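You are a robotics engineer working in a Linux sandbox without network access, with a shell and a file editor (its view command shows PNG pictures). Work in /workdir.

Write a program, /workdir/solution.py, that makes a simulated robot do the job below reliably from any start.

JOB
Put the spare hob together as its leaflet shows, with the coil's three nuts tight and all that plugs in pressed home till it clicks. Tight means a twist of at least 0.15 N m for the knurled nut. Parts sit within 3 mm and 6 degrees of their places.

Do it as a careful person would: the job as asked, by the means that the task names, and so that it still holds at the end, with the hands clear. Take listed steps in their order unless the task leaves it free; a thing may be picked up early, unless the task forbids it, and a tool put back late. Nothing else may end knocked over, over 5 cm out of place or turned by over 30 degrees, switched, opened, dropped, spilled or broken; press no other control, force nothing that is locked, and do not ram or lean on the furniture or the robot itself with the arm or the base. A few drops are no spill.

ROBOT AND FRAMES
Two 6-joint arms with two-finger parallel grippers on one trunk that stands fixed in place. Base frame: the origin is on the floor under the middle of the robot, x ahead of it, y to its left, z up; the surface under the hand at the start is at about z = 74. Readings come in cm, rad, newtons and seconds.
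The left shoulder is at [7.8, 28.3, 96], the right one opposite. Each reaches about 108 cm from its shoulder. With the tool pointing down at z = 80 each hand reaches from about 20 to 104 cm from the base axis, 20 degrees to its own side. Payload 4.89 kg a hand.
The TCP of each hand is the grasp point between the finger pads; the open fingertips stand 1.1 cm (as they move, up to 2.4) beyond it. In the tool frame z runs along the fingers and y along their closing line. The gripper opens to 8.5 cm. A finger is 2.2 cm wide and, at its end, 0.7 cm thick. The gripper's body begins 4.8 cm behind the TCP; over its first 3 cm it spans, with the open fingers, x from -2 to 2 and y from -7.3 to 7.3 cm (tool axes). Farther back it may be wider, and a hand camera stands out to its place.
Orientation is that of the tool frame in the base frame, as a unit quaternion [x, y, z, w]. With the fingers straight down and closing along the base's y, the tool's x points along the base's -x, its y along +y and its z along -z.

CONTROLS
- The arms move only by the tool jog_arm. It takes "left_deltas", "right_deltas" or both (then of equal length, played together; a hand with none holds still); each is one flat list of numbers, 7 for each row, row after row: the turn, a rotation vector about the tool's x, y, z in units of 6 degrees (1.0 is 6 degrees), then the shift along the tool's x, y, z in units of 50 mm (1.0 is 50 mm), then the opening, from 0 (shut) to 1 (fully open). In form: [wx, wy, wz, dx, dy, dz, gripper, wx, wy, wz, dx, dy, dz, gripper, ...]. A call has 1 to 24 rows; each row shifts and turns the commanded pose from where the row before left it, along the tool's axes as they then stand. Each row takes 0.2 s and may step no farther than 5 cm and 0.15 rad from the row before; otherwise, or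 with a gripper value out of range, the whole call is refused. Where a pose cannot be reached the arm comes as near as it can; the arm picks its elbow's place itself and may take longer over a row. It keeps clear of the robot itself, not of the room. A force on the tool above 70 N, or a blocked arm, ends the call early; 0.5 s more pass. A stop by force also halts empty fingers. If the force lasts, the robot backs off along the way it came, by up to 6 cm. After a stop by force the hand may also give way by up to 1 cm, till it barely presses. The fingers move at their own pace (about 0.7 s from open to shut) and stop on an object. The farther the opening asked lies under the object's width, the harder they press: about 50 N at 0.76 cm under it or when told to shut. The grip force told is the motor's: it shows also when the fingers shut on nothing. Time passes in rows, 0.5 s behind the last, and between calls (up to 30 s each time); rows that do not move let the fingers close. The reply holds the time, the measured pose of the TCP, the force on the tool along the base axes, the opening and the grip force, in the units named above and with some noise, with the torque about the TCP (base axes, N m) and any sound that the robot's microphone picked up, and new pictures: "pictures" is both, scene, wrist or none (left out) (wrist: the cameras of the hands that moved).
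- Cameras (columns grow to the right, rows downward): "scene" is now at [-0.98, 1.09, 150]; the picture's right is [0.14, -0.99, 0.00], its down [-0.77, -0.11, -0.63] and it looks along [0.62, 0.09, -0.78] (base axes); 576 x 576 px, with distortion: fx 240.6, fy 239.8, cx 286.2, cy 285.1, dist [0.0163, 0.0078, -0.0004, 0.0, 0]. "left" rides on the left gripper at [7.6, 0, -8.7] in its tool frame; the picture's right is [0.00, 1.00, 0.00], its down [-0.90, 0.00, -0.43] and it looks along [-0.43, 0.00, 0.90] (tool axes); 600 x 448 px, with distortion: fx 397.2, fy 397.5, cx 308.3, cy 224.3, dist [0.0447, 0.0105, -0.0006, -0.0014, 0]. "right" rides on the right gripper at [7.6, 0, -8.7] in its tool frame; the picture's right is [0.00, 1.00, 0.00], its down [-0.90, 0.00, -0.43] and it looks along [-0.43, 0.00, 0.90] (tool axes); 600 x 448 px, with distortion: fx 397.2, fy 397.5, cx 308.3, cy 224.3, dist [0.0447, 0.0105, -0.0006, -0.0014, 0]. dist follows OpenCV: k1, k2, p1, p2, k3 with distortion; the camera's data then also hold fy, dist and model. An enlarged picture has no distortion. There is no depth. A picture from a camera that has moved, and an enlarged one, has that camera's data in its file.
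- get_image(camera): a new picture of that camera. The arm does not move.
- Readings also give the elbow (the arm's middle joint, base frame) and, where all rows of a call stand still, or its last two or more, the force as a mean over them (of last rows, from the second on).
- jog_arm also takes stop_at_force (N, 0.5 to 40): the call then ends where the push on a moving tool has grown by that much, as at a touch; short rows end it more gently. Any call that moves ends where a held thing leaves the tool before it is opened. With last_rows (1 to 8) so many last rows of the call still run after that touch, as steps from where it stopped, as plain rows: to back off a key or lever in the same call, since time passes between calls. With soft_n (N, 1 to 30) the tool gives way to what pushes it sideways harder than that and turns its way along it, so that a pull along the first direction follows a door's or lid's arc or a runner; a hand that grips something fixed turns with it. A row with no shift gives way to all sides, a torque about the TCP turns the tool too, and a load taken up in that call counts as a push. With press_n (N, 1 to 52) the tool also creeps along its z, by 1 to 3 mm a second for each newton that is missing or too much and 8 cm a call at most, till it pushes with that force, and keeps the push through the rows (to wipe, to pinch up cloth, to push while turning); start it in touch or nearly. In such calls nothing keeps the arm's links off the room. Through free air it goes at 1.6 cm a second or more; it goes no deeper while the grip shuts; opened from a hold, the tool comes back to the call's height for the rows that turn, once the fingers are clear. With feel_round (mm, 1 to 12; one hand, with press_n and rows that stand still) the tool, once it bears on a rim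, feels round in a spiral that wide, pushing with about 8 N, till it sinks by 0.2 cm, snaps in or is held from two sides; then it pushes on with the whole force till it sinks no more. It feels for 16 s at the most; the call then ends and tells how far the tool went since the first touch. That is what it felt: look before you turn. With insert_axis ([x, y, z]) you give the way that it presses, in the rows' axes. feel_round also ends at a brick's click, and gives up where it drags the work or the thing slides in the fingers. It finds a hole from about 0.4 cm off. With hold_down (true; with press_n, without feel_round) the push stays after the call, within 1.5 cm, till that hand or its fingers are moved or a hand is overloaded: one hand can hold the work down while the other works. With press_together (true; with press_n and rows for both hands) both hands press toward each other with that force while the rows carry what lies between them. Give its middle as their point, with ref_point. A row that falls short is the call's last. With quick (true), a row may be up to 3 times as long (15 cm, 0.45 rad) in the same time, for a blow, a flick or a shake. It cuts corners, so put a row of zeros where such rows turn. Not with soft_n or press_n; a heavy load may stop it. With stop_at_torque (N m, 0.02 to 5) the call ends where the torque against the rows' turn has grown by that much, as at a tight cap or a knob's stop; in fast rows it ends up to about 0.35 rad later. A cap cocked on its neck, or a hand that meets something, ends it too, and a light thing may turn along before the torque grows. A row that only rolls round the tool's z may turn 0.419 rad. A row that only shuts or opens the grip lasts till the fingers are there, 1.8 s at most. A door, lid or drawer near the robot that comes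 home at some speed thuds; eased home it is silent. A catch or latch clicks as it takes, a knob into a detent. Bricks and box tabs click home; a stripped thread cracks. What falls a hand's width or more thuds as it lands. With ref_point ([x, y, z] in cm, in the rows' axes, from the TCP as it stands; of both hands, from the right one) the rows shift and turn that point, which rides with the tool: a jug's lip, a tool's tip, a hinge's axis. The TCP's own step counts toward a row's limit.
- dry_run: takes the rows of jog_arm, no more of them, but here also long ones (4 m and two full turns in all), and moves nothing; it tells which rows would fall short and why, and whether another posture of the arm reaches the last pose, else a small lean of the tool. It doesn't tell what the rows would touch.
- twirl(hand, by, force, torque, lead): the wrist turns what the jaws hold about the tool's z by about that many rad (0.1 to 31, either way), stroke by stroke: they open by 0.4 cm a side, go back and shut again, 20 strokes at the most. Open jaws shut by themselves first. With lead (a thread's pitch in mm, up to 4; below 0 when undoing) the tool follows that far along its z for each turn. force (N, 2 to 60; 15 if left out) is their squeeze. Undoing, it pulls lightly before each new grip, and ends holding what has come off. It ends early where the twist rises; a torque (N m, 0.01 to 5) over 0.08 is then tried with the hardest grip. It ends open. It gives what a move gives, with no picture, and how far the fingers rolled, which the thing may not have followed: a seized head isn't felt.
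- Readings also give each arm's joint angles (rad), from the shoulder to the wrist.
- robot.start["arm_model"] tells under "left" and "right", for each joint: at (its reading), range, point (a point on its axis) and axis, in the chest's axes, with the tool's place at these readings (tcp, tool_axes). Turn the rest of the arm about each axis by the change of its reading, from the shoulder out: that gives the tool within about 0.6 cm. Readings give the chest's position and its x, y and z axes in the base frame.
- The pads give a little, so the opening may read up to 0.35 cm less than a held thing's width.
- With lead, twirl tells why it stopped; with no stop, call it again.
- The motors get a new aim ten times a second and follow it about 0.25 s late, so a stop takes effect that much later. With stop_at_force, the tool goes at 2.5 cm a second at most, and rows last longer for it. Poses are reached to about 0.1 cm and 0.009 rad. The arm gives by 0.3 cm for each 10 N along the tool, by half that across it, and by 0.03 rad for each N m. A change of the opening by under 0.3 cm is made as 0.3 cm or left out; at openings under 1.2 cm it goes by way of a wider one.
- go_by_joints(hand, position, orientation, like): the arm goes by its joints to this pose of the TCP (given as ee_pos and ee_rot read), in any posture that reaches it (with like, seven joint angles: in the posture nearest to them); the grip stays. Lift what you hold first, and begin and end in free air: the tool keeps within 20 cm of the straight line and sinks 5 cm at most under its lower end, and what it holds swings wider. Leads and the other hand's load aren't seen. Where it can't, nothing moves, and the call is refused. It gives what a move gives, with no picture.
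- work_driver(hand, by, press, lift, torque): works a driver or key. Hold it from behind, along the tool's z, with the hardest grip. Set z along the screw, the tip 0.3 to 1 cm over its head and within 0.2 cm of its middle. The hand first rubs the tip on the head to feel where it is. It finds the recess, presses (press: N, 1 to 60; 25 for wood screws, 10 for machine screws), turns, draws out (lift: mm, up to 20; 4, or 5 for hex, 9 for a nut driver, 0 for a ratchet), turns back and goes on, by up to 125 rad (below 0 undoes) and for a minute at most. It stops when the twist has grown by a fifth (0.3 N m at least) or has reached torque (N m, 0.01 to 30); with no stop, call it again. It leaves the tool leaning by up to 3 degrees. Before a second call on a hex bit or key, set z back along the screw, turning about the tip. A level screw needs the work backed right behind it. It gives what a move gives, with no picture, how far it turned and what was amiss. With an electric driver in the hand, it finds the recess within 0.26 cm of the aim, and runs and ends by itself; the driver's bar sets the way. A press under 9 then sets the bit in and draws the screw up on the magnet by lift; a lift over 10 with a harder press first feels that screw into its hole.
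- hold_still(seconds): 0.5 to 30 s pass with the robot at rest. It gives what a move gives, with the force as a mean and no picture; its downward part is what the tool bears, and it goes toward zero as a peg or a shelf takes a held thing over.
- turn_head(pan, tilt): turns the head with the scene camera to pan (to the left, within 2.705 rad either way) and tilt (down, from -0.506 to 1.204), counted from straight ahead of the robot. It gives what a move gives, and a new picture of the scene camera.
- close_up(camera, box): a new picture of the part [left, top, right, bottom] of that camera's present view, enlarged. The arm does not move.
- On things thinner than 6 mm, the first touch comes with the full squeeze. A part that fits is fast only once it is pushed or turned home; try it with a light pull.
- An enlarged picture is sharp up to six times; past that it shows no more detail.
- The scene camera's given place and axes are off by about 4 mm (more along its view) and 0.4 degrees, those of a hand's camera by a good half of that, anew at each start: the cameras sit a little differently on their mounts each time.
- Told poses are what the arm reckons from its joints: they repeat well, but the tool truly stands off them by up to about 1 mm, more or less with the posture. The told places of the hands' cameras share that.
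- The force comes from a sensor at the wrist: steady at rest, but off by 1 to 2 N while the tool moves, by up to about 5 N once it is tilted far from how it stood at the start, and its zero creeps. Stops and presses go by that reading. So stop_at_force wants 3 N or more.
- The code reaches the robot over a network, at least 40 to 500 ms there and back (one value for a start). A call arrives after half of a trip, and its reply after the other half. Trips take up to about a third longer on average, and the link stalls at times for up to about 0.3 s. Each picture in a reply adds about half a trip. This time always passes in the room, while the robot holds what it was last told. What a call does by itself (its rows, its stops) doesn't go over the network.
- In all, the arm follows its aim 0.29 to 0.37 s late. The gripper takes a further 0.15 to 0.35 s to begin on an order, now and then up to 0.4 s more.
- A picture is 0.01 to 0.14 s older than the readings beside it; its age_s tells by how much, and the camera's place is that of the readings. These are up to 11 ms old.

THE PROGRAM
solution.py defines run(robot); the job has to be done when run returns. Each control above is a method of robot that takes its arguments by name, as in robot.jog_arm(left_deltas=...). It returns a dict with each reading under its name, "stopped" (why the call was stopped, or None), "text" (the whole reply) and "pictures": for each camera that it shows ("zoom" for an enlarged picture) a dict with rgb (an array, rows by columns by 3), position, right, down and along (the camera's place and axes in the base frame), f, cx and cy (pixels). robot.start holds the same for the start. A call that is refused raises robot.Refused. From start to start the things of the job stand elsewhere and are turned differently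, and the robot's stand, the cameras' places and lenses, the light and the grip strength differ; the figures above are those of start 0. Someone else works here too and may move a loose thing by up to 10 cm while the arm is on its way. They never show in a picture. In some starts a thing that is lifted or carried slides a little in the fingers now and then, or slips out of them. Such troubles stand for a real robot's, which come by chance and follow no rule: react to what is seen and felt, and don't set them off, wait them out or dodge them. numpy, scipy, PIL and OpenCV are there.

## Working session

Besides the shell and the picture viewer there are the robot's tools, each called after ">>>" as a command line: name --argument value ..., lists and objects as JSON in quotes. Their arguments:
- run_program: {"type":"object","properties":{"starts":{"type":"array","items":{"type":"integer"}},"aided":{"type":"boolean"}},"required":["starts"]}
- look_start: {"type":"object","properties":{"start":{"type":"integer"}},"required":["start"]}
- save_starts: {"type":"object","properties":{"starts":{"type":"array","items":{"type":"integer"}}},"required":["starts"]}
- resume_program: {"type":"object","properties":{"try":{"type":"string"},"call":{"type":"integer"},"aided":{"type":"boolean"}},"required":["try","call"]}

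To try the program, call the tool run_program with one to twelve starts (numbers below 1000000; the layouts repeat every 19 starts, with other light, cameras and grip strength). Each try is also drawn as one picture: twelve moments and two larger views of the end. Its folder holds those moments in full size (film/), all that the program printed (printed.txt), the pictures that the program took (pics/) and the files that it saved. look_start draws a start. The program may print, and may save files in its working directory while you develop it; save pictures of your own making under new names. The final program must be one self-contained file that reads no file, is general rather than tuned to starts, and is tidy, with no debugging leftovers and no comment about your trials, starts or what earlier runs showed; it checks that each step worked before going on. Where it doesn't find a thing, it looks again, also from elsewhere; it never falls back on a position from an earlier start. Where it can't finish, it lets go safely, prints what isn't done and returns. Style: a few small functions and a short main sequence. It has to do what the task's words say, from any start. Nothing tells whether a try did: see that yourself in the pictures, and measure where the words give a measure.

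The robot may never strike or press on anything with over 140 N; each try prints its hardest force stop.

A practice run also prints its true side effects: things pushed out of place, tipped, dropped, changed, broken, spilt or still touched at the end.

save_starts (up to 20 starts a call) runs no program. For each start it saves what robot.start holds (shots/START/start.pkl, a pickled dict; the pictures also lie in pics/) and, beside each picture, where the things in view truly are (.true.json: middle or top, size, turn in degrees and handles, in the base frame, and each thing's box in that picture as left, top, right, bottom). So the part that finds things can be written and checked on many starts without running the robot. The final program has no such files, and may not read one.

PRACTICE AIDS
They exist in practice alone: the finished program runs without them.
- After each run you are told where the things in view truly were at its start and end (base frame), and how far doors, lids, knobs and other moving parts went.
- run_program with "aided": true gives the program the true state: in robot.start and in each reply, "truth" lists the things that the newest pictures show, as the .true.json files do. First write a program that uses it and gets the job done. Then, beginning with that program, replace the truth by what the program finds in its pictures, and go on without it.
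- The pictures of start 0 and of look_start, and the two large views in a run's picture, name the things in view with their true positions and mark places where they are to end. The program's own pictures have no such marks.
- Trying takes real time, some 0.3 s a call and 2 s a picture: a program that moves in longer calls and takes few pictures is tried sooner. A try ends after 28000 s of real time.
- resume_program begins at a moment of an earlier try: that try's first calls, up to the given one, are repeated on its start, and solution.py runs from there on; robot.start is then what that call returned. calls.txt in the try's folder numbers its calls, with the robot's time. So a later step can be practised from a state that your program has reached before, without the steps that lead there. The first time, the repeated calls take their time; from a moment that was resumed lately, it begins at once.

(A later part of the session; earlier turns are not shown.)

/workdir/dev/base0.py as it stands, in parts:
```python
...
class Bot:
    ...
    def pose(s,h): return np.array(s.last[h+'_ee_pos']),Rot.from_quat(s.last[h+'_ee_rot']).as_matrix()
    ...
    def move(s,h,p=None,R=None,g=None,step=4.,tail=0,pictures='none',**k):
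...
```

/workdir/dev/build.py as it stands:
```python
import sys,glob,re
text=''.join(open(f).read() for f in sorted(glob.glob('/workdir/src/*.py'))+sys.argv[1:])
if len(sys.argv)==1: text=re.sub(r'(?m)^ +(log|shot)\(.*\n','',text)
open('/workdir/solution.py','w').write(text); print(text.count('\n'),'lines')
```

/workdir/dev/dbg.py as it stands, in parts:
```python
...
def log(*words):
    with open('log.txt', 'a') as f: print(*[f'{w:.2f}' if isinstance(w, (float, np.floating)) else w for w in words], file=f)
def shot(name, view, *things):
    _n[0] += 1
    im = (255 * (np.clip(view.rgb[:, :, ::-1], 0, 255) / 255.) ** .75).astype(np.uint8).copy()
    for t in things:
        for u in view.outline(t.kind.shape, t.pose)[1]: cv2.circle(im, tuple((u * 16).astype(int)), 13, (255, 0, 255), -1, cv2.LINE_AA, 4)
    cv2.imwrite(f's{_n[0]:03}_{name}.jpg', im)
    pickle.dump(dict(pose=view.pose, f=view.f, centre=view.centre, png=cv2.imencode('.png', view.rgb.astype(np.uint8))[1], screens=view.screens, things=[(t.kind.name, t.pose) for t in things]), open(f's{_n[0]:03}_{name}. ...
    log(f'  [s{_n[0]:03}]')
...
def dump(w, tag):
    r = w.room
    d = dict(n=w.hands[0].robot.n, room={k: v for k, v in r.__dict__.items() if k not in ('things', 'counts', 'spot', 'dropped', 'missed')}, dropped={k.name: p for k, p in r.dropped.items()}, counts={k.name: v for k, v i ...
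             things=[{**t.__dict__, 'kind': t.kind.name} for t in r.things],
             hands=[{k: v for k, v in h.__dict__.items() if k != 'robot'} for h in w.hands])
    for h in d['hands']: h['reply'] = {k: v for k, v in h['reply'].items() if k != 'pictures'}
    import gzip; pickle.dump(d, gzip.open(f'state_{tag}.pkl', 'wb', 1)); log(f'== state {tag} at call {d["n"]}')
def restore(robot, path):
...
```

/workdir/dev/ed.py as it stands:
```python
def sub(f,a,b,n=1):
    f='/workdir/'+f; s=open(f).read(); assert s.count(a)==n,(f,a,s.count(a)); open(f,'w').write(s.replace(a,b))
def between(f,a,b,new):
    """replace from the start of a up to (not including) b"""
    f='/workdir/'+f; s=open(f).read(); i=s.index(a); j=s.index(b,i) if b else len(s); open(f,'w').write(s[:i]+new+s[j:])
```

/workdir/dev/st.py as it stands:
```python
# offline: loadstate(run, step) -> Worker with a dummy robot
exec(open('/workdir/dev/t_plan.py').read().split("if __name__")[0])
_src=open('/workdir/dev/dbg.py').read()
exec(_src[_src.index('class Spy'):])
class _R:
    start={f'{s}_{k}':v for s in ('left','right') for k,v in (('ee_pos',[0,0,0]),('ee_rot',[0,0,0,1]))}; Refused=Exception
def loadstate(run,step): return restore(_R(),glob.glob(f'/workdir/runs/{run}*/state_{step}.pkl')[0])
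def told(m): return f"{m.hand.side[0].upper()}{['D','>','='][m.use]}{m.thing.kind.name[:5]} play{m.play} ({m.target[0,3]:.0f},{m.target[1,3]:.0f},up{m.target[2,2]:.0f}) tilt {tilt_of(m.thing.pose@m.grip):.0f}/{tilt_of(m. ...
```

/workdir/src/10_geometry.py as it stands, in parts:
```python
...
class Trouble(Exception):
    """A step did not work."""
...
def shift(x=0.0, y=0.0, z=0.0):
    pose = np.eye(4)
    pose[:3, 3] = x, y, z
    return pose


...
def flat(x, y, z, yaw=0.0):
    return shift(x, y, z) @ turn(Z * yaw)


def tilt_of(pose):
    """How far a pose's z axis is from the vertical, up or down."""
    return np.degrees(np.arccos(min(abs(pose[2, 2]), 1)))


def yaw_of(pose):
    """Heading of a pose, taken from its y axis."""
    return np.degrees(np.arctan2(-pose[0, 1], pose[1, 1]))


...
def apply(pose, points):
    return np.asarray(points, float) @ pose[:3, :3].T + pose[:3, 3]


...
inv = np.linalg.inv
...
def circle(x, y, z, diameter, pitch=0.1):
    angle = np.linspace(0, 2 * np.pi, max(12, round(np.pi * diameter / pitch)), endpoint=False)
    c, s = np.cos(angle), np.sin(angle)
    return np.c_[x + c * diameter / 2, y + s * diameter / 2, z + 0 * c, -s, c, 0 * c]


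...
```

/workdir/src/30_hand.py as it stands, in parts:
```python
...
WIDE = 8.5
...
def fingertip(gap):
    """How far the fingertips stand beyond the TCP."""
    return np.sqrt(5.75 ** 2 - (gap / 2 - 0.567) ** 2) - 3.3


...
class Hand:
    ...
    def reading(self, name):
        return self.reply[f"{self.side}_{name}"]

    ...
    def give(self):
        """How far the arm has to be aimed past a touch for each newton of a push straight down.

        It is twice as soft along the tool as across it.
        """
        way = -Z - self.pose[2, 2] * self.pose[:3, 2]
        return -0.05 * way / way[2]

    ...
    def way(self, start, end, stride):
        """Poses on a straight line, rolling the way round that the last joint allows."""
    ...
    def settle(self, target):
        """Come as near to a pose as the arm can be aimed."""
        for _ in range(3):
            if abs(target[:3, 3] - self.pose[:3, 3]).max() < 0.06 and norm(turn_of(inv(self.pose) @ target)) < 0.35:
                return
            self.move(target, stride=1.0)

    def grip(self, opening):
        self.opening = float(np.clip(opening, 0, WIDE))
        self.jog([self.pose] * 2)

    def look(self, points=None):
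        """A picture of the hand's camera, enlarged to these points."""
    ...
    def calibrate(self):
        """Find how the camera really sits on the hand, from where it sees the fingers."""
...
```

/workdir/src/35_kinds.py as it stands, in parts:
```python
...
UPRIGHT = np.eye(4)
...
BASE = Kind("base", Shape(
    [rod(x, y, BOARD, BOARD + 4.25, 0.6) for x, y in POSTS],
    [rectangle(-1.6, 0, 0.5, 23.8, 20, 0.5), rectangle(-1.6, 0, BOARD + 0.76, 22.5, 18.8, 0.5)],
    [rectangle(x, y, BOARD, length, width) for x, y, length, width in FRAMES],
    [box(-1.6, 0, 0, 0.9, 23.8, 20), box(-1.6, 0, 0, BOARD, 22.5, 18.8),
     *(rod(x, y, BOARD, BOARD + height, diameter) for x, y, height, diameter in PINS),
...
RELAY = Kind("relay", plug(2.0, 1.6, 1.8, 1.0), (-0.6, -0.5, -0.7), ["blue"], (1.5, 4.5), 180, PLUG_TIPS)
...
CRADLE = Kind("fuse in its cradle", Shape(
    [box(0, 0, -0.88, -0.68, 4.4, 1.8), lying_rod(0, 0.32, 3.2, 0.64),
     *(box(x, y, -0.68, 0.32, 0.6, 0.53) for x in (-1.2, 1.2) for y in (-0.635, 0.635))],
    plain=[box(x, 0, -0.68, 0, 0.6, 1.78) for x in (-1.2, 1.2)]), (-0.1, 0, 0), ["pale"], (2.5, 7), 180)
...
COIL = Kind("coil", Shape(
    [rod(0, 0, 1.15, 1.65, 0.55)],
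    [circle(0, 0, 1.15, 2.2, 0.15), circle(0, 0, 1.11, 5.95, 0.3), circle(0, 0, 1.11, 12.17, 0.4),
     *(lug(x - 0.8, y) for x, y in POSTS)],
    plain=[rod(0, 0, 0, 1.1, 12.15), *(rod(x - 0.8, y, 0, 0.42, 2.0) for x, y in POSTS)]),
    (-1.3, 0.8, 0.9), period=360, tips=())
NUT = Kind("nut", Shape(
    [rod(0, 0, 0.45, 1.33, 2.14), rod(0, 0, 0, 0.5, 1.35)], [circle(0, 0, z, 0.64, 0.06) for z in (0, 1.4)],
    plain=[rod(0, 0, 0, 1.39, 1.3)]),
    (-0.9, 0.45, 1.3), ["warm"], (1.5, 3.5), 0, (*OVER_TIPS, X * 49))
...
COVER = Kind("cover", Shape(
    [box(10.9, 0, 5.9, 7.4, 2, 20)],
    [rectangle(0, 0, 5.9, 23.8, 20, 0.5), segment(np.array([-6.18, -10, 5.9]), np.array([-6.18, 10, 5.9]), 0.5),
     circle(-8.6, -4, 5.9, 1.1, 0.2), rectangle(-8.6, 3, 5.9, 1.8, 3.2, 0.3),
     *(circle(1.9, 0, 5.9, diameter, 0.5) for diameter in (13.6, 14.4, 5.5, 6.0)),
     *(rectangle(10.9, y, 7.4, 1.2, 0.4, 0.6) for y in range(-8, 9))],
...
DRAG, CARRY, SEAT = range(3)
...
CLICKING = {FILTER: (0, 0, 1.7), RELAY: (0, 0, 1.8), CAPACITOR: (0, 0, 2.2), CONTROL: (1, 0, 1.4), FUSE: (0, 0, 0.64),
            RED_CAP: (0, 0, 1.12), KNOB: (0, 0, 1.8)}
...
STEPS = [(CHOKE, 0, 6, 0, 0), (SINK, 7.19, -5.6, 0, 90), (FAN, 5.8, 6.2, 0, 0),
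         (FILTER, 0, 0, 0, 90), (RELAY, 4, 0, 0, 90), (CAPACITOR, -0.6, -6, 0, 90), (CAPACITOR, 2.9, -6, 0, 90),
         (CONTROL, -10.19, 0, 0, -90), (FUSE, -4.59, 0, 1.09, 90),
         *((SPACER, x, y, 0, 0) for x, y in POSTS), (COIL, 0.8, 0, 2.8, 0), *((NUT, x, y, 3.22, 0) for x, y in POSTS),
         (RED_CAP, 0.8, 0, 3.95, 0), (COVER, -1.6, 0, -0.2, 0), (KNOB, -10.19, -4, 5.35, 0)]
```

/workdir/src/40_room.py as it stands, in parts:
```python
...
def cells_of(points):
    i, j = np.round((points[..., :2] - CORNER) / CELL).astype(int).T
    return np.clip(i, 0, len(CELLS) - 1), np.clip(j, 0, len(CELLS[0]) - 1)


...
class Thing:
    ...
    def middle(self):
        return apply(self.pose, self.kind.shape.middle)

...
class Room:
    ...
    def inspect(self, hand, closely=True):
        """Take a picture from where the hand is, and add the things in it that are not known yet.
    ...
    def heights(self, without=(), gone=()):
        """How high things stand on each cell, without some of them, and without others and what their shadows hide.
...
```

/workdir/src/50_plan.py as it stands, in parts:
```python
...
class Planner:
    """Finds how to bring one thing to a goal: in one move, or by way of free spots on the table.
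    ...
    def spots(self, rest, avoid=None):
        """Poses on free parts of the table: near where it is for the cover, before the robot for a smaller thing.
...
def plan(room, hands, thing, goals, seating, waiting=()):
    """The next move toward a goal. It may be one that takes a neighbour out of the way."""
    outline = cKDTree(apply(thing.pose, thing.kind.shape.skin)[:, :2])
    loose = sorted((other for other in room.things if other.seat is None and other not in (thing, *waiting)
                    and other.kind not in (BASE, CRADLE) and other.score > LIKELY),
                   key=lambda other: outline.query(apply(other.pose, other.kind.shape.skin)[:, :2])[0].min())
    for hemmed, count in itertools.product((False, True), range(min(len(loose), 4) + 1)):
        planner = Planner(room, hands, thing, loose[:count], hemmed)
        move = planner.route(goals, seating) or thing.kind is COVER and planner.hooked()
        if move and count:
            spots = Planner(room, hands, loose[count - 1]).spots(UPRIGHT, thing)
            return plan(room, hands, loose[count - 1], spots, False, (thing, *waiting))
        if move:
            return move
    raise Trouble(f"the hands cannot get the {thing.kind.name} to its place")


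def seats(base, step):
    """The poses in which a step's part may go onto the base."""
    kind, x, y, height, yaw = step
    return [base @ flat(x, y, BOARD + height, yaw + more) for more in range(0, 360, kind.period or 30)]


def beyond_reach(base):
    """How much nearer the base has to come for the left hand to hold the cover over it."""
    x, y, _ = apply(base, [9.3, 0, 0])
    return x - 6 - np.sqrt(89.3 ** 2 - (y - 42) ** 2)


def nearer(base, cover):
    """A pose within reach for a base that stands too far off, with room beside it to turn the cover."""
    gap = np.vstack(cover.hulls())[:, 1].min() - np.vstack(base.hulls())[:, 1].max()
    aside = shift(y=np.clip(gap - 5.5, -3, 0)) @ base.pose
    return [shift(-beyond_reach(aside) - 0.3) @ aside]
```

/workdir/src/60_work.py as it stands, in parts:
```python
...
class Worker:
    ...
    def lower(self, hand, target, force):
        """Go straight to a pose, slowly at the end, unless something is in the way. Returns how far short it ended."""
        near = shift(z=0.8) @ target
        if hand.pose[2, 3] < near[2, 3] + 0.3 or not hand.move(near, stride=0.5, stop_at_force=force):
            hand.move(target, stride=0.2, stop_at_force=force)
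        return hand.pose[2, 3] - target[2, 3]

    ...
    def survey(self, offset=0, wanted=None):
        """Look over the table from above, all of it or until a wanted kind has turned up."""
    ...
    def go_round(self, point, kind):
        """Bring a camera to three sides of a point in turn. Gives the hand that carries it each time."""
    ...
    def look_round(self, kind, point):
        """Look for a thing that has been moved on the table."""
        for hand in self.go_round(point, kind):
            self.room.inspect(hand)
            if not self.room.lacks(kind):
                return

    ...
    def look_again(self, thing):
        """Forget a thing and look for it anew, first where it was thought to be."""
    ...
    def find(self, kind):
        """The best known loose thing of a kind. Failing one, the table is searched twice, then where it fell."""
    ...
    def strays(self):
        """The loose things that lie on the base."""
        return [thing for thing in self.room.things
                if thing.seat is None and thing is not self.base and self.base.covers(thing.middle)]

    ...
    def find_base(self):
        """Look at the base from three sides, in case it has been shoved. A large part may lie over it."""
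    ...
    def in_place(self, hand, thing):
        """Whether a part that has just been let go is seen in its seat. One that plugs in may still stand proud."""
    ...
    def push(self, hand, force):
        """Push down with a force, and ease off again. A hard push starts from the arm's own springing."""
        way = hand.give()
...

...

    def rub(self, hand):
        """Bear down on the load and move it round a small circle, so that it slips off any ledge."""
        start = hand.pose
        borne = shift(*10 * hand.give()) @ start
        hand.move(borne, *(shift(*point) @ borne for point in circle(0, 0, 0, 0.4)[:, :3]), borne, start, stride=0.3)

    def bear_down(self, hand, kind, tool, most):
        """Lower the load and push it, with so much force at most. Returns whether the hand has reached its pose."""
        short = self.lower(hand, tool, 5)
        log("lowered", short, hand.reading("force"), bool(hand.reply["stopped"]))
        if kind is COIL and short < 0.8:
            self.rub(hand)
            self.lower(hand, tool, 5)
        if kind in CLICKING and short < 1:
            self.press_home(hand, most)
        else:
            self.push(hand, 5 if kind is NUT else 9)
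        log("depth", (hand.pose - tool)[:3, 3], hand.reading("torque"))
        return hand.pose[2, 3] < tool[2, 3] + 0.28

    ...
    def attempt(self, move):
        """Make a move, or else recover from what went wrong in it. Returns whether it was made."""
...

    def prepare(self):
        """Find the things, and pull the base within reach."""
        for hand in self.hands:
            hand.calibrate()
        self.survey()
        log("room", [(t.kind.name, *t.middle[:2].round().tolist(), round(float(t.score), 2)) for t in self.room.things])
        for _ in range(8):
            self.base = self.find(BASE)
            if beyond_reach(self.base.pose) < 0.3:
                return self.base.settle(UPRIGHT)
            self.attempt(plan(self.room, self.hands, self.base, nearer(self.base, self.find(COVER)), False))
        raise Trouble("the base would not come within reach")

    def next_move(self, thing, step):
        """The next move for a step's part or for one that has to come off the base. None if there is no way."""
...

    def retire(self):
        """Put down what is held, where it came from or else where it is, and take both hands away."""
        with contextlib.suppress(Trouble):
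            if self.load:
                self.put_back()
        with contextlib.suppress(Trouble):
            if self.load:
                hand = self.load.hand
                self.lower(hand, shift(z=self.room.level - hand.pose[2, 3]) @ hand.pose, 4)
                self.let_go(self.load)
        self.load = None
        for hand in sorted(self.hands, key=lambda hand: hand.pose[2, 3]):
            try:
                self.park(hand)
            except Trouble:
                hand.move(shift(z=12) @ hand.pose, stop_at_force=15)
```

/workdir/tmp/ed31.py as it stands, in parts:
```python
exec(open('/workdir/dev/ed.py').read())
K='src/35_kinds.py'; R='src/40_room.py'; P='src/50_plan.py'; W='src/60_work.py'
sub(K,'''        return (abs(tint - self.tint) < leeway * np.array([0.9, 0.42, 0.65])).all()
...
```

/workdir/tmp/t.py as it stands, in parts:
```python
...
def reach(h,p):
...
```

```bash
cd /workdir && cat dev/off.py && cat > dev/t_75.py <<'E'
exec(open('/workdir/dev/st.py').read())
w=loadstate('048_start75',0); room=w.room
for t in room.things: print(t.kind.name, t.middle.round(1), round(yaw_of(t.pose)), round(float(t.score),2))
base=w.base; base.seat=None
base.pose=shift(*(np.array([87,13.23])-base.middle[:2]))@base.pose
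relay=next(t for t in room.things if t.kind is RELAY); relay.pose=flat(66.35,19.62,74,163)
cover=next(t for t in room.things if t.kind is COVER)
g=nearer(base,cover); print(g[0][:2,3], base.pose[:2,3], room.wall, room.front)
h=room.heights([base])
im=np.zeros(h.shape+(3,),np.uint8); im[...,2]=np.clip((h-74)*40,0,255); im[...,1]=room.bare*90; im[...,0]=room.known*120
for p,c in ((base.pose,(255,255,255)),(g[0],(0,255,255))):
    im[cells_of(apply(p,BASE.shape.skin))]=c
cv2.imwrite('/workdir/tmp/a.png',cv2.resize(im[200:600,200:720][::-1,::-1],None,fx=2,fy=2,interpolation=cv2.INTER_NEAREST))
print(told(plan(room,w.hands,base,g,False)))
E
python3 dev/t_75.py
```

```text
import sys,glob,pickle,os,time,json
def log(*a): pass
def shot(*a): pass
for f in sorted(glob.glob('/workdir/src/*.py')): exec(compile(open(f).read(),f,'exec'))
np.set_printoptions(precision=3,suppress=True,linewidth=170)
def mkview(d,mount=np.eye(4)):
    T=d['told']; v=View(dict(f=d['f'],cx=d['centre'][0],cy=d['centre'][1],rgb=d['rgb']),T@mount,[(d['tool'],fingers(d['gap']))])
    v.tool,v.gap,v.side,v.name=d['tool'],d['gap'],d['side'],d['name']; return v
def sweep(s): return [mkview(d) for d in pickle.load(open(sorted(glob.glob(f'/workdir/runs/*_start{s}/sweep.pkl'))[-1],'rb'))]
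def draw(v,items=(),gamma=.75,text=None):
    im=(255*(np.clip(v.rgb[:,:,::-1],0,255)/255.)**gamma).astype(np.uint8).copy()
    for sh,T in items:
        for u in v.outline(sh,T)[1]: cv2.circle(im,tuple((u*16).astype(int)),13,(255,0,255),-1,cv2.LINE_AA,4)
    cv2.putText(im,text or getattr(v,'name',''),(4,14),0,.45,(0,255,255),1)
    return im
def save(ims,cols=3,sc=1,f='/workdir/tmp/a.png'):
    H=max(i.shape[0] for i in ims);W=max(i.shape[1] for i in ims);rows=(len(ims)+cols-1)//cols
    M=np.zeros((H*rows,W*cols,3),np.uint8)
    for k,i in enumerate(ims): M[k//cols*H:k//cols*H+i.shape[0],k%cols*W:k%cols*W+i.shape[1]]=i if i.ndim==3 else i[...,None]
    cv2.imwrite(f,cv2.resize(M,None,fx=sc,fy=sc,interpolation=cv2.INTER_AREA))

class FakeHand:
    """replays one recorded lookout"""
    def __init__(s,d):
        s.d=d; s.pose=d['tool']; s.gap=d['gap']; s.side=d['side']; s.big=None; s.zooms=0
    def look(s,points=None):
        d=s.d; v=mkview(d,d['mount'])
        if points is None: return v
        s.zooms+=1
        if s.big is None:
            K=3; s.f=d['f']*K; s.c=(d['centre']+.5)*K-.5
            H,W=d['rgb'].shape[:2]; s.big=cv2.resize(d['rgb'],None,fx=K,fy=K,interpolation=cv2.INTER_CUBIC)
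            for f,c,png in d['tiles']:
                im=cv2.imdecode(png,1); k=s.f/f
                M=np.array([[k,0,s.c[0]-k*c[0]],[0,k,s.c[1]-k*c[1]]])
                cv2.warpAffine(im,M,(W*K,H*K),s.big,cv2.INTER_CUBIC,cv2.BORDER_TRANSPARENT)
        px=v.project(points); size=v.size
        low=np.clip(px.min(0)-15,0,size-100); high=np.clip(px.max(0)+15,low+100,size)
        l,h=(low*3).astype(int),(high*3).astype(int)
        e=dict(d); e['rgb']=s.big[l[1]:h[1],l[0]:h[0]]; k=min(600/(h-l)[0],600/(h-l)[1])
        e['rgb']=cv2.resize(e['rgb'],None,fx=k,fy=k,interpolation=cv2.INTER_CUBIC if k>1 else cv2.INTER_AREA)
        e['f']=s.f*k; e['centre']=(s.c-l+.5)*k-.5
        return mkview(e,d['mount'])
def recs(s): return pickle.load(open(f'/workdir/runs/009_start{s}/sweep.pkl','rb'))
def truth(s):
    d=json.load(open(f'/workdir/shots/{s}/pics/000_scene.true.json'))
    return d if isinstance(d,list) else d['things']
def loadshot(f):
    d=pickle.load(open(f,'rb')); T=d['pose']
    v=View(dict(right=T[:3,0],down=T[:3,1],along=T[:3,2],position=T[:3,3],f=d['f'],cx=d['centre'][0],cy=d['centre'][1],rgb=cv2.imdecode(d['png'],1)),T,d['screens'])
    v.things=d['things']; v.name=os.path.basename(f)[:-4]; return v
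def kind_of(solids): return next((k for k in SMALL+LARGE if len(k.shape.solids)==len(solids) and np.allclose(k.shape.solids[0][2],solids[0][2]) and np.allclose(k.shape.solids[0][1],solids[0][1])),None)
def loadpic(f):
    j=json.load(open(f[:-4]+'.json')); T=shift(*j['position']); T[:3,:3]=Rotation.from_matrix(np.transpose([j[k] for k in ('right','down','along')])).as_matrix()
    v=View(dict(j,rgb=cv2.imread(f)[:,:,::-1]),T); v.name=os.path.basename(f)[:-4]; return v
spacer [ 63.3 -25.2  75.4] -1 0.91
choke [ 74.4 -25.3  74.8] -5 0.85
red cap [ 71.2 -10.5  74.6] -2 0.91
nut [ 58.3 -19.3  74.7] 1 0.84
knob [ 89.  -33.   74.9] 0 0.76
capacitor [ 81.8 -28.3  74.8] -14 0.89
spacer [ 61.5 -10.2  75.4] -2 0.91
filter [ 75.6 -19.8  74.6] 91 0.81
fan [ 81.5 -16.1  74.7] 81 0.9
spacer [ 93.5 -28.   75.4] 0 0.89
base [78.6 10.9 76.9] 0 1.0
coil [ 94.7 -13.3  75. ] -11 0.8
heat sink [71.4 -4.3 75.2] 50 0.88
relay [58.   8.  74.9] 180 0.94
nut [65.5  6.3 74.7] 3 0.83
nut [64.3 13.1 74.7] 4 0.82
capacitor [59.7 -4.4 74.8] 104 0.92
control board [67.4 40.9 75.2] -94 0.83
fuse in its cradle [75.9 47.9 74.8] 90 0.82
cover [94.3 39.3 80.6] 85 0.8
[80.149 10.992] [88.6   13.232] 59.10000000000001 45.0Traceback (most recent call last):
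  File "/workdir/dev/t_75.py", line 14, in <module>
    print(told(plan(room,w.hands,base,g,False)))
               ~~~~^^^^^^^^^^^^^^^^^^^^^^^^^^^
  File "/workdir/src/50_plan.py", line 171, in plan
    raise Trouble(f"the hands cannot get the {thing.kind.name} to its place")
Trouble: the hands cannot get the base to its place
```

View /workdir/tmp/a.png

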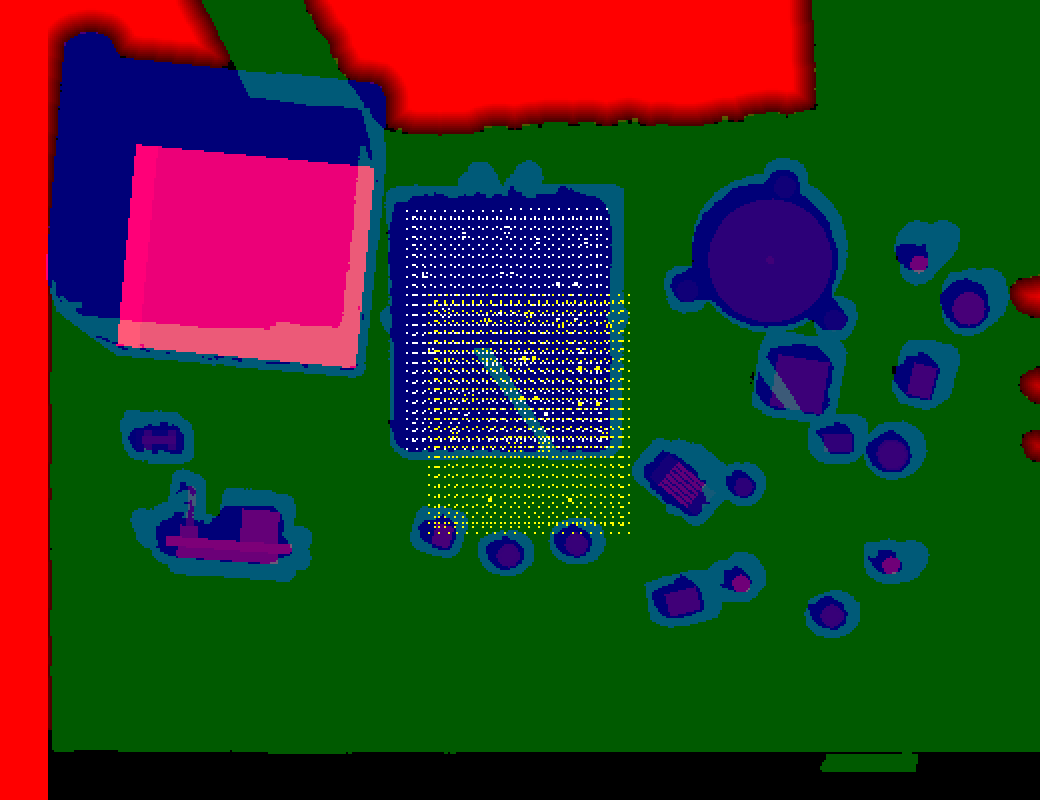

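```bash
cd /workdir; sed -n 620,648p runs/048_start82/calls.txt; grep -h -A14 "MOVE .* coil 2" runs/0[2-4]*/log.txt | grep "^lowered\|^depth" | paste - - | cut -c1-150 | tail -50
```

```text
620 840.6 s jog_arm
621 842.4 s jog_arm
622 842.6 s close_up
623 844.2 s jog_arm
624 845.3 s jog_arm
625 846.3 s jog_arm
626 848.2 s jog_arm
627 850.0 s jog_arm
628 851.7 s jog_arm
629 851.9 s close_up
630 853.7 s jog_arm
631 858.8 s jog_arm
632 859.0 s close_up
633 859.4 s close_up
634 860.8 s jog_arm
635 861.8 s jog_arm
636 863.3 s jog_arm
637 864.9 s jog_arm
638 870.6 s jog_arm
639 873.3 s jog_arm
640 874.3 s jog_arm
641 876.0 s jog_arm
642 877.6 s jog_arm
643 879.1 s jog_arm
644 881.0 s jog_arm
645 881.1 s close_up
646 881.6 s close_up
647 884.7 s jog_arm
648 884.9 s close_up
lowered 0.01 [0.4, 0.4, -3.0] False	depth [ 0.03 -0.03 -0.2 ] [-0.01, 0.02, -0.02]
lowered 0.19 [1.1, -0.8, -1.8] True	depth [ 0.   -0.02 -0.23] [0.02, 0.04, 0.02]
lowered 0.31 [1.4, -0.9, -2.5] True	depth [ 0.05 -0.08  0.26] [0.21, 0.26, 0.03]
lowered 0.02 [0.2, 0.7, -0.3] False	depth [0.01 0.01 0.02] [-0.09, 0.04, 0.0]
lowered 0.11 [-1.2, 0.2, 1.4] False	depth [-0.    0.02  0.1 ] [0.05, -0.03, 0.01]
lowered 1.28 [-0.4, -0.2, -2.0] True	depth [0.01 0.03 1.29] [0.02, -0.04, 0.04]
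lowered 0.05 [-0.5, -0.3, 0.4] False	depth [ 0.    0.04 -0.01] [-0.03, 0.07, 0.05]
lowered 0.01 [0.0, 0.7, -2.2] False	depth [-0.    0.01 -0.  ] [-0.04, 0.02, -0.01]
lowered 0.23 [0.1, -0.4, -1.4] True	depth [-0.01  0.02  0.11] [0.07, -0.11, 0.01]
lowered 0.04 [1.3, 1.1, -2.5] False	depth [0.   0.   0.02] [-0.16, 0.09, 0.01]
lowered 0.40 [0.1, 0.1, -2.5] True	depth [-0.04  0.02  0.26] [0.03, 0.03, -0.02]
lowered 0.34 [-0.3, -0.6, -0.1] True	depth [-0.02 -0.    0.26] [0.14, 0.0, -0.04]
lowered 0.25 [0.0, 0.0, -2.5] True	depth [-0.   -0.02  0.15] [0.07, 0.0, -0.04]
lowered 0.18 [0.1, -0.2, -1.1] True	depth [-0.03 -0.01  0.18] [0.02, -0.11, 0.01]
lowered 0.13 [-0.7, 0.4, -1.8] True	depth [-0.   -0.01 -0.05] [-0.04, -0.18, 0.0]
lowered 0.08 [0.0, 0.3, -3.2] False	depth [-0.02 -0.   -0.01] [-0.02, -0.09, 0.03]
lowered 0.03 [1.3, 1.0, -2.3] False	depth [-0.04  0.02  0.  ] [-0.35, 0.17, 0.03]
lowered 0.40 [-0.7, -0.3, -2.6] True	depth [-0.04  0.02 -0.06] [0.0, -0.06, -0.05]
lowered 0.02 [-0.6, 0.3, -0.9] False	depth [-0.02  0.06 -0.02] [-0.05, -0.09, -0.02]
lowered 0.18 [0.3, -0.9, -2.2] True	depth [-0.01 -0.05 -0.03] [0.09, -0.2, 0.0]
lowered 0.04 [-0.5, -0.4, -0.5] False	depth [ 0.07 -0.03 -0.02] [0.0, 0.04, -0.01]
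lowered 0.02 [0.4, 1.0, -1.9] False	depth [ 0.    0.04 -0.04] [-0.01, 0.0, -0.03]
lowered 0.38 [-0.4, -0.3, -2.7] True	depth [ 0.03 -0.01 -0.03] [-0.01, -0.11, -0.01]
lowered 0.02 [-0.3, 0.0, -0.1] False	depth [-0.03 -0.04  0.03] [0.09, -0.1, -0.01]
lowered 0.01 [-0.1, 0.2, -1.6] False	depth [-0.04 -0.03 -0.01] [-0.1, -0.06, 0.0]
lowered 0.24 [0.1, -0.2, -1.5] True	depth [-0.01  0.08 -0.01] [0.08, -0.05, 0.01]
lowered 0.24 [-1.4, 0.1, -1.5] True	depth [-0.03  0.03  0.  ] [0.02, -0.17, 0.02]
lowered -0.03 [0.8, -0.8, -1.0] False	depth [-0.03  0.03 -0.02] [0.24, 0.01, -0.01]
lowered 0.26 [-0.5, 0.8, -1.5] True	depth [-0.01 -0.05 -0.01] [0.02, -0.05, 0.0]
lowered 0.16 [-0.3, 0.0, 0.6] False	depth [ 0.01  0.01 -0.04] [0.16, 0.01, 0.01]
lowered 0.23 [-0.4, -0.8, 1.2] False	depth [-0.02 -0.01 -0.03] [0.04, -0.1, -0.01]
```

```bash
cd /workdir && cat src/30_hand.py; cat dev/ed.py
```

```text
# ---------------------------------------------------------------- the arms

WIDE = 8.5
DOWN = turn(Y * 180)
CAMERA = shift(7.6, 0, -8.7) @ turn(Y * -25.6) @ turn(Z * 90)


def fingertip(gap):
    """How far the fingertips stand beyond the TCP."""
    return np.sqrt(5.75 ** 2 - (gap / 2 - 0.567) ** 2) - 3.3


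def fingers(gap):
    """Pads, their backing and the knuckles, in the tool's axes."""
    tip = fingertip(gap)
    return [box(0, side * (gap / 2 + out), tip - far, tip - near, length, width) for side in (-1, 1)
            for out, far, near, length, width in ((0.35, 3.8, 0, 2.2, 0.7), (1.0, 4, 0.6, 1.4, 0.7),
                                                  (1.5, 7, 4, 2.8, 3.0))]


@functools.lru_cache(None)
def hand_points(width, play, margin):
    """Points round a hand whose fingers move between a width and so much play a side, with a margin."""
    tip, out, wide = fingertip(width), play + margin, 2 * margin + 0.8
    pads = [box(0, side * (width + out + thick) / 2, tip - far, tip - near, length + 2 * margin, out + thick)
            for side in (-1, 1) for thick, far, near, length in ((0.7, 3.8, 0, 2.2), (1.35, 4.3, 0.6, 1.4))]
    spans = np.linspace(width + 2 * out + 6, max(13.2, width + 6) + wide, 5)
    levels = np.linspace(tip - 4.2, -7, 5)
    body = [*(box(0, 0, level - 1.3, level, 2.7 + wide, span) for level, span in zip(levels, spans)),
            box(0, 0, -9, -4.5, 4 + wide, 8), rod(0, 0, -20, -8, 7.5 + wide),
            box(8.2, 0, -11.9, -7.8, 3.4 + wide, 2.8 + wide), box(-4.2, 0, -12.5, -7.7, 2.4 + wide, 4 + wide)]
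    return np.vstack([skin(pads, 0.45), skin(body, 1.3)])


def finger_edges(gap):
    tip, edges = fingertip(gap), []
    for side in (-1, 1):
        for x, ends in ((1.092, [(0.652, 0.46), (0.652, 3.5)]), (1.092, [(0.146, 1.1), (0.146, 3.5)]),
                        (1.092, [(0.1, 0.36), (0.55, 0.36)]), (1.092, [(0.2, 3.768), (0.55, 3.768)]),
                        (-1.092, [(-0.009, 0.8), (-0.009, 3.4)])):
            edges.append(segment(*(np.array([x, side * (gap / 2 + out), tip - back]) for out, back in ends), 0.07))
    return Shape(marks=edges)


def posture(sign, pose):
    """The three wrist joints' places and the last joint's roll for a tool pose; None where it is out of reach."""
    shoulder = np.array([6, 42 * sign, 96])
    last = pose[:3, 3] - 24.18 * pose[:3, 2]
    out = last - shoulder
    if norm(out[:2]) < 25:
        return None
    heading = np.arctan2(out[1], out[0]) + sign * np.arcsin(13.4 / norm(out[:2]))
    across = np.array([-np.sin(heading), np.cos(heading), 0])
    link = np.array([-pose[2, 2] * across[1], pose[2, 2] * across[0], pose[0, 2] * across[1] - pose[1, 2] * across[0]])
    link /= norm(link)
    middle = last - 10.03 * link
    joints = np.array([middle + 12.7 * sign * across, middle, last])
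    if not 22 < norm(joints[0] - shoulder) < 81.2 or norm(joints[:, :2], axis=1).min() < 21:
        return None
    return joints, np.degrees(np.arctan2(link @ pose[:3, 1], -link @ pose[:3, 0]))


def eyeing(point, distance, yaw, slant):
    """The tool pose whose camera looks at a point, heading along yaw and slanting so far from straight down."""
    return flat(*point, yaw) @ turn(Y * (180 - slant)) @ turn(Z * 90) @ shift(z=-distance) @ inv(CAMERA)


class Hand:
    """One arm with its gripper and its camera."""

    def __init__(self, robot, side, sign):
        self.robot, self.side, self.sign = robot, side, sign
        self.reply, self.opening = robot.start, WIDE
        self.lens = robot.start["pictures"][side]
        camera, axes = shift(*self.lens["position"]), [self.lens[way] for way in ("right", "down", "along")]
        camera[:3, :3] = Rotation.from_matrix(np.transpose(axes)).as_matrix()
        self.mount = inv(self.pose) @ camera
        self.clicked = False

    def reading(self, name):
        return self.reply[f"{self.side}_{name}"]

    @property
    def gap(self):
        return self.reading("finger_gap")

    @property
    def pose(self):
        pose = shift(*self.reading("ee_pos"))
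        pose[:3, :3] = Rotation.from_quat(self.reading("ee_rot")).as_matrix()
        return pose

    def give(self):
        """How far the arm has to be aimed past a touch for each newton of a push straight down.

        It is twice as soft along the tool as across it.
        """
        way = -Z - self.pose[2, 2] * self.pose[:3, 2]
        return -0.05 * way / way[2]

    def order(self, control, **arguments):
        self.reply = getattr(self.robot, control)(**arguments)
        self.clicked |= bool(re.search("heard:.*(snap|click)", self.reply["text"]))
        if "left the tool" in str(self.reply["stopped"]):
            raise Slip(f"something slipped out of the {self.side} hand")
        return self.reply["stopped"]

    def jog(self, poses, **options):
        """Run through these poses, one to a row. Returns why it stopped early, if it did."""
        steps = [inv(before) @ after for before, after in zip([self.pose] + poses, poses)]
        rows = np.array([[*turn_of(step) / 6, *step[:3, 3] / 5, self.opening / WIDE] for step in steps])
        for first in range(0, len(rows), 24):
            deltas = {f"{self.side}_deltas": rows[first:first + 24].ravel().tolist()}
            if self.order("jog_arm", pictures="none", **deltas, **options):
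                return self.reply["stopped"]
        return None

    def way(self, start, end, stride):
        """Poses on a straight line, rolling the way round that the last joint allows."""
        postures = [posture(self.sign, pose) for pose in (start, end)]
        roll, end_roll = [found[1] for found in postures] if all(postures) else (0, 0)
        swing = turn_of(turn(Z * roll) @ inv(start) @ end @ turn(Z * -end_roll))
        offset = end[:3, 3] - start[:3, 3]
        count = int(max(norm(offset) / stride, (norm(swing) + abs(end_roll - roll)) / min(8, 3 * stride))) + 1
        return [shift(*share * offset) @ start @ turn(Z * -roll) @ turn(share * swing)
                @ turn(Z * (roll + share * (end_roll - roll))) for share in np.arange(1, count + 1) / count]

    def move(self, *targets, stride=4.0, **options):
        poses = []
        for start, end in zip((self.pose,) + targets, targets):
            poses += poses[-1:] + self.way(start, end, stride)
        return self.jog(poses, **options)

    def settle(self, target):
        """Come as near to a pose as the arm can be aimed."""
        for _ in range(3):
            if abs(target[:3, 3] - self.pose[:3, 3]).max() < 0.06 and norm(turn_of(inv(self.pose) @ target)) < 0.35:
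                return
            self.move(target, stride=1.0)

    def grip(self, opening):
        self.opening = float(np.clip(opening, 0, WIDE))
        self.jog([self.pose] * 2)

    def look(self, points=None):
        """A picture of the hand's camera, enlarged to these points."""
        size = np.array(self.lens["rgb"].shape[1::-1])
        low, high = np.zeros(2), size
        if points is not None:
            local = apply(inv(self.pose @ self.mount), points)
            pixels = [self.lens["cx"], self.lens["cy"]] + self.lens["f"] * local[:, :2] / np.maximum(local[:, 2:], 1)
            low = np.clip(pixels.min(0) - 15, 0, size - 100)
            high = np.clip(pixels.max(0) + 15, low + 100, size)
        picture = self.robot.close_up(camera=self.side, box=[int(edge) for edge in (*low, *high)])["pictures"]["zoom"]
        return View(picture, self.pose @ self.mount, [(self.pose, fingers(self.gap))])

    def calibrate(self):
        """Find how the camera really sits on the hand, from where it sees the fingers."""
        steps = []
        for opening in (4, 6, WIDE):
            self.grip(opening)
            edges = finger_edges(self.gap)
            view = self.look(apply(self.pose, edges.edges[:, :3])).within(self.pose)
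            view.screens = []
            seen, _ = search([view], edges, [shift(z=z) for z in np.arange(-0.8, 0.81, 0.1)], 0.8, 0.04)[0]
            seen, score = fit([view], edges, seen, np.array([0.3, 0.3, 0.3, 0.6, 0.6, 0.6]), (0.08, 0.06, 0.05, 0.04))
            if score > 0.75:
                error = inv(view.pose) @ inv(seen) @ view.pose
                steps.append([*error[:3, 3], *turn_of(error)])
        if steps:
            self.mount = self.mount @ nudged(np.eye(4), np.mean(steps, 0))
def sub(f,a,b,n=1):
    f='/workdir/'+f; s=open(f).read(); assert s.count(a)==n,(f,a,s.count(a)); open(f,'w').write(s.replace(a,b))
def between(f,a,b,new):
    """replace from the start of a up to (not including) b"""
    f='/workdir/'+f; s=open(f).read(); i=s.index(a); j=s.index(b,i) if b else len(s); open(f,'w').write(s[:i]+new+s[j:])
```

```bash
cd /workdir && cat > dev/e6.py <<'E'

def run(robot):
    w = restore(robot, '/workdir/runs/048_start82/state_13.pkl')
    spy = w.hands[0].robot; spy.n = 635
    for h in w.hands: h.reply = robot.start
    h = w.hands[0]; h.opening = 1.4
    z0 = 78.5 + fingertip(2.2)
    def st(tag): print(tag, h.pose[:3, 3] - [0, 0, z0], round(yaw_of(h.pose), 2), round(tilt_of(h.pose), 2), h.reading('force'), h.reading('torque'), h.gap)
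    st('start')
    coil = next(t for t in w.room.things if t.kind is COIL)
    v = h.look(); shot('all', v, coil)
    tool = shift(z=z0 - h.pose[2, 3]) @ h.pose
    for i in range(3):
        w.rub(h); w.lower(h, tool, 5); st('rubbed'); w.push(h, 9); st('pushed')
        if h.pose[2, 3] < z0 + 0.1: break
    h.grip(3.4); h.move(shift(z=4) @ h.pose); h.grip(WIDE)
    v = h.look(); shot('all', v, coil)
E
python3 dev/build.py dev/dbg.py dev/e6.py
```

```text
1939 lines
```

>>> resume_program --try "046_start82" --call 635

```text
start 82: the program ran to its end; ended at 909 s after 9 calls; force stops 0; side effects: none; picture: runs/049_start82/film.png
truly, at the start (base frame, cm): fan middle [73.7, -19.7, 74.7], turned -148.0 degrees; heat sink middle [65.6, -28.8, 75.2], turned -7.0 degrees; copper choke middle [53.5, 18.2, 74.7], turned -96.0 degrees; copper coil middle [88.5, -12.2, 74.9], turned -91.0 degrees; white spacer middle [76.4, -10.0, 75.4], turned 12.0 degrees; white spacer middle [46.4, -32.8, 75.4], turned 82.0 degrees; white spacer middle [65.8, 0.2, 75.4], turned 130.0 degrees; glass-topped cover middle [82.6, 43.6, 77.7], turned -106.0 degrees; black capacitor middle [55.4, -11.1, 74.8], turned 142.0 degrees; black capacitor middle [53.5, -0.7, 74.8], turned -10.0 degrees; blue relay middle [59.3, -2.9, 74.9], turned -38.0 degrees; yellow filter middle [73.7, -35.1, 74.6], turned -112.0 degrees; fuse middle [65.8, 47.8, 75.2], turned -90.0 degrees; control board middle [59.6, 43.5, 75.2], turned 60.0 degrees; knurled nut middle [57.5, 9.9, 74.7], turned -118.0 degrees; knurled nut middle [84.6, -23.9, 74.7], turned -171.0 degrees
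truly, at the end (base frame, cm): fan middle [84.4, 19.4, 75.8], turned -180.0 degrees; heat sink middle [85.8, 7.6, 76.3], turned -90.0 degrees; copper choke middle [78.6, 19.2, 75.8], turned -173.0 degrees; copper coil middle [80.4, 13.2, 78.7], turned -90.0 degrees; white spacer middle [74.8, 5.8, 76.5], turned 3.0 degrees; white spacer middle [74.8, 20.7, 76.5], turned 78.0 degrees; white spacer middle [86.9, 13.2, 76.5], turned 135.0 degrees; glass-topped cover middle [82.6, 43.6, 77.7], turned -106.0 degrees; black capacitor middle [81.5, 7.3, 76.2], turned 90.0 degrees; black capacitor middle [78.0, 7.3, 76.2], turned -90.0 degrees; blue relay middle [82.6, 13.3, 76.0], turned 90.0 degrees; fuse middle [74.0, 13.3, 76.6], turned -90.0 degrees; control board middle [68.4, 13.3, 78.6], turned -90.0 degrees; knurled nut middle [57.5, 9.9, 74.7], turned -118.0 degrees; knurled nut middle [84.6, -23.9, 74.7], turned -171.0 degrees; knurled nut middle [99.3, -19.1, 74.7], turned -163.0 degrees
start [79.41 13.2   0.18] -0.46 0.23 [-0.6, 0.5, -1.3] [0.13, -0.1, 0.09] 2.19
rubbed [79.43 13.18  0.04] -0.34 0.34 [-1.0, 3.1, -2.7] [0.21, 0.06, 0.01] 2.19
pushed [79.45 13.17 -0.02] -0.46 0.47 [-0.2, 0.4, -1.6] [0.23, -0.03, -0.07] 2.19
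```

```bash
cd /workdir && for k in coil cover spacer choke "heat sink" fan; do echo -n "$k: "; for f in runs/0[2-4]*/log.txt; do awk -v k="$k" '/^MOVE/{on=index($0," " k " 2")} on&&/^review/{printf "%s\n",$2}' $f; done | sort -n | head -12 | tr '\n' ' '; echo; done; cat runs/03[78]_*/printed.txt runs/046_*/printed.txt runs/035_*/printed.txt | sort | uniq -c | sort -rn | cut -c1-150
```

```text
coil: 0.48 0.52 0.52 0.52 0.53 0.64 0.65 0.65 0.66 0.67 0.68 0.69 
cover: 0.65 0.67 0.69 0.73 0.76 0.81 0.83 0.84 0.84 0.85 0.87 0.87 
spacer: 0.85 0.86 0.86 0.86 0.87 0.87 0.87 0.87 0.87 0.87 0.87 0.87 
choke: 0.86 0.86 0.86 0.87 0.88 0.89 0.89 0.89 0.89 0.89 0.89 0.89 
heat sink: 0.68 0.80 0.81 0.83 0.83 0.84 0.84 0.84 0.84 0.85 0.85 0.85 
fan: 0.78 0.81 0.88 0.88 0.90 0.90 0.90 0.91 0.91 0.91 0.92 0.92 
     24 The hob is put together.
     22 Trying again: something slipped out of the left hand.
      3 Trying again: the knob does not sit right.
      3 Trying again: the hand does not hold the choke.
      2 Trying again: the cover met something.
      1 Trying again: the relay is not where it was.
      1 Trying again: the left hand was held up on its way (None).
      1 Trying again: the hand does not hold the relay.
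      1 Trying again: the hand does not hold the filter.
      1 Trying again: the filter is not where it was.
      1 Trying again: the fan is not where it was.
      1 Trying again: the cover is not where it was.
      1 Trying again: the coil is not where it was.
      1 Trying again: the coil does not sit right.
      1 Trying again: the choke is not where it was.
      1 Trying again: something slipped out of the right hand.
      1 Stopped: there is no free way for the left hand. Not put in: filter, relay, capacitor, capacitor, control board, fuse, spacer, spacer, spacer,
      1 Stopped: the hands cannot get the base to its place. Not put in: choke, heat sink, fan, filter, relay, capacitor, capacitor, control board, fu
      1 Stopped: the cover is nowhere to be seen. Not put in: cover, knob.
      1 Stopped: a nut binds before it is down. Not put in: nut, nut, nut, red cap, cover, knob.
      1 Looking again: the hands cannot get the cover to its place.
```

```bash
cd /workdir && cp -r src tmp/src_046 && cat > /tmp/ed1.py <<'E'
exec(open('/workdir/dev/ed.py').read())
W='src/60_work.py'
between(W,'    def rub(self, hand):','    def bear_down','''    def rub(self, hand, tool):
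        """Bear down on the load and move it round a small circle, until it has slipped off every ledge."""
        for _ in range(4):
            start, borne = hand.pose, shift(*10 * hand.give()) @ hand.pose
            ring = (shift(*point) @ borne for point in circle(0, 0, 0, 0.4)[:, :3])
            hand.move(borne, *ring, borne, start, stride=0.3)
            if self.lower(hand, tool, 5) < 0.09:
                return
            log("rubbed", hand.pose[2, 3] - tool[2, 3])

''')
sub(W,'''            self.rub(hand)
            self.lower(hand, tool, 5)
''','''            self.rub(hand, tool)
''')
between(W,'    def prepare(self):','    def retire','''    def next_move(self, thing, goals, seating):
        """The next move that brings a thing toward one of some goals. None if there is no way."""
        try:
            return plan(self.room, self.hands, thing, goals, seating)
        except Trouble as trouble:
            print(f"Looking again: {trouble}.")
            log("NO PLAN", trouble, thing.middle, thing.pose[2, :3])
            self.room.shunned = []
            return None

    def prepare(self):
        """Find the things, and pull the base within reach."""
        for hand in self.hands:
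            hand.calibrate()
        self.survey()
        log("room", [(t.kind.name, *t.middle[:2].round().tolist(), round(float(t.score), 2)) for t in self.room.things])
        for _ in range(14):
            self.base = self.find(BASE)
            if beyond_reach(self.base.pose) < 0.3:
                return self.base.settle(UPRIGHT)
            move = self.next_move(self.base, nearer(self.base, self.find(COVER)), False)
            if move:
                self.attempt(move)
            else:
                for hand in self.go_round(self.base.middle - 12 * X, BASE):
                    self.room.inspect(hand)
        raise Trouble("the base would not come within reach")

    def install(self, step):
        """Do one step of the leaflet. What has fallen on the base is taken off it first."""
        kind, self.room.shunned = step[0], []
        for _ in range(20):
            thing, goals = next(iter(self.strays()), None) or self.find(kind), seats(self.base.pose, step)
            goal, due = next(filter(thing.sits_in, goals), None), thing.kind in (kind, CRADLE)
            if goal is not None and due and kind not in (*CLICKING, NUT, COIL):
                return thing.settle(inv(self.base.pose) @ goal)
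            move = self.next_move(thing, goals if due else Planner(self.room, self.hands, thing).spots(UPRIGHT), due)
            if not move:
                self.look_again(thing)
            elif self.attempt(move):
                if move.use == SEAT:
                    return
                if move.thing is not thing:
                    self.look_round(thing.kind, thing.middle)
        raise Trouble(f"the {kind.name} would not go to its place")

''')
P='src/50_plan.py'
sub(P,'cKDTree(apply(thing.pose, thing.kind.shape.skin)[:, :2])','cKDTree(apply(goals[0] if thing.kind is BASE else thing.pose, thing.kind.shape.skin)[:, :2])')
sub(P,'range(min(len(loose), 4) + 1)','range(min(len(loose), 6) + 1)')
E
python3 /tmp/ed1.py && cat >> dev/t_75.py <<'E'
for _ in range(8):
    m=plan(room,w.hands,base,g,False); print(told(m)); m.thing.pose=m.target
    if m.thing is base: break
E
python3 dev/t_75.py | tail -5
cat > dev/e6.py <<'E'

def run(robot):
    w = restore(robot, '/workdir/runs/048_start82/state_13.pkl')
    spy = w.hands[0].robot; spy.n = 635
    for h in w.hands: h.reply = robot.start
    h = w.hands[0]; h.opening = 1.4
    coil = next(t for t in w.room.things if t.kind is COIL)
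    h.grip(3.4); h.move(shift(z=4) @ h.pose, stride=1.5)
    print(w.in_place(h, coil))
    w.room.shunned = []
    w.look_again(coil); w.find_base()
    try:
        for i in (12, 13): w.install(STEPS[i])
        print('ALL DONE')
    except (Trouble, Stuck, robot.Refused) as e: print('GAVE UP', e); log('GAVE UP', e); dump(w, 'end')
    w.retire()
E
python3 dev/build.py dev/dbg.py dev/e6.py
```

```text
[80.149 10.992] [88.6   13.232] 59.10000000000001 45.0
L>nut play0.6 (58,6,up1) tilt 0/0
L>nut play0.6 (58,6,up1) tilt 0/0
L>relay play0.6 (60,24,up1) tilt 0/0
LDbase play0.6 (80,11,up1) tilt 0/0
1944 lines
```

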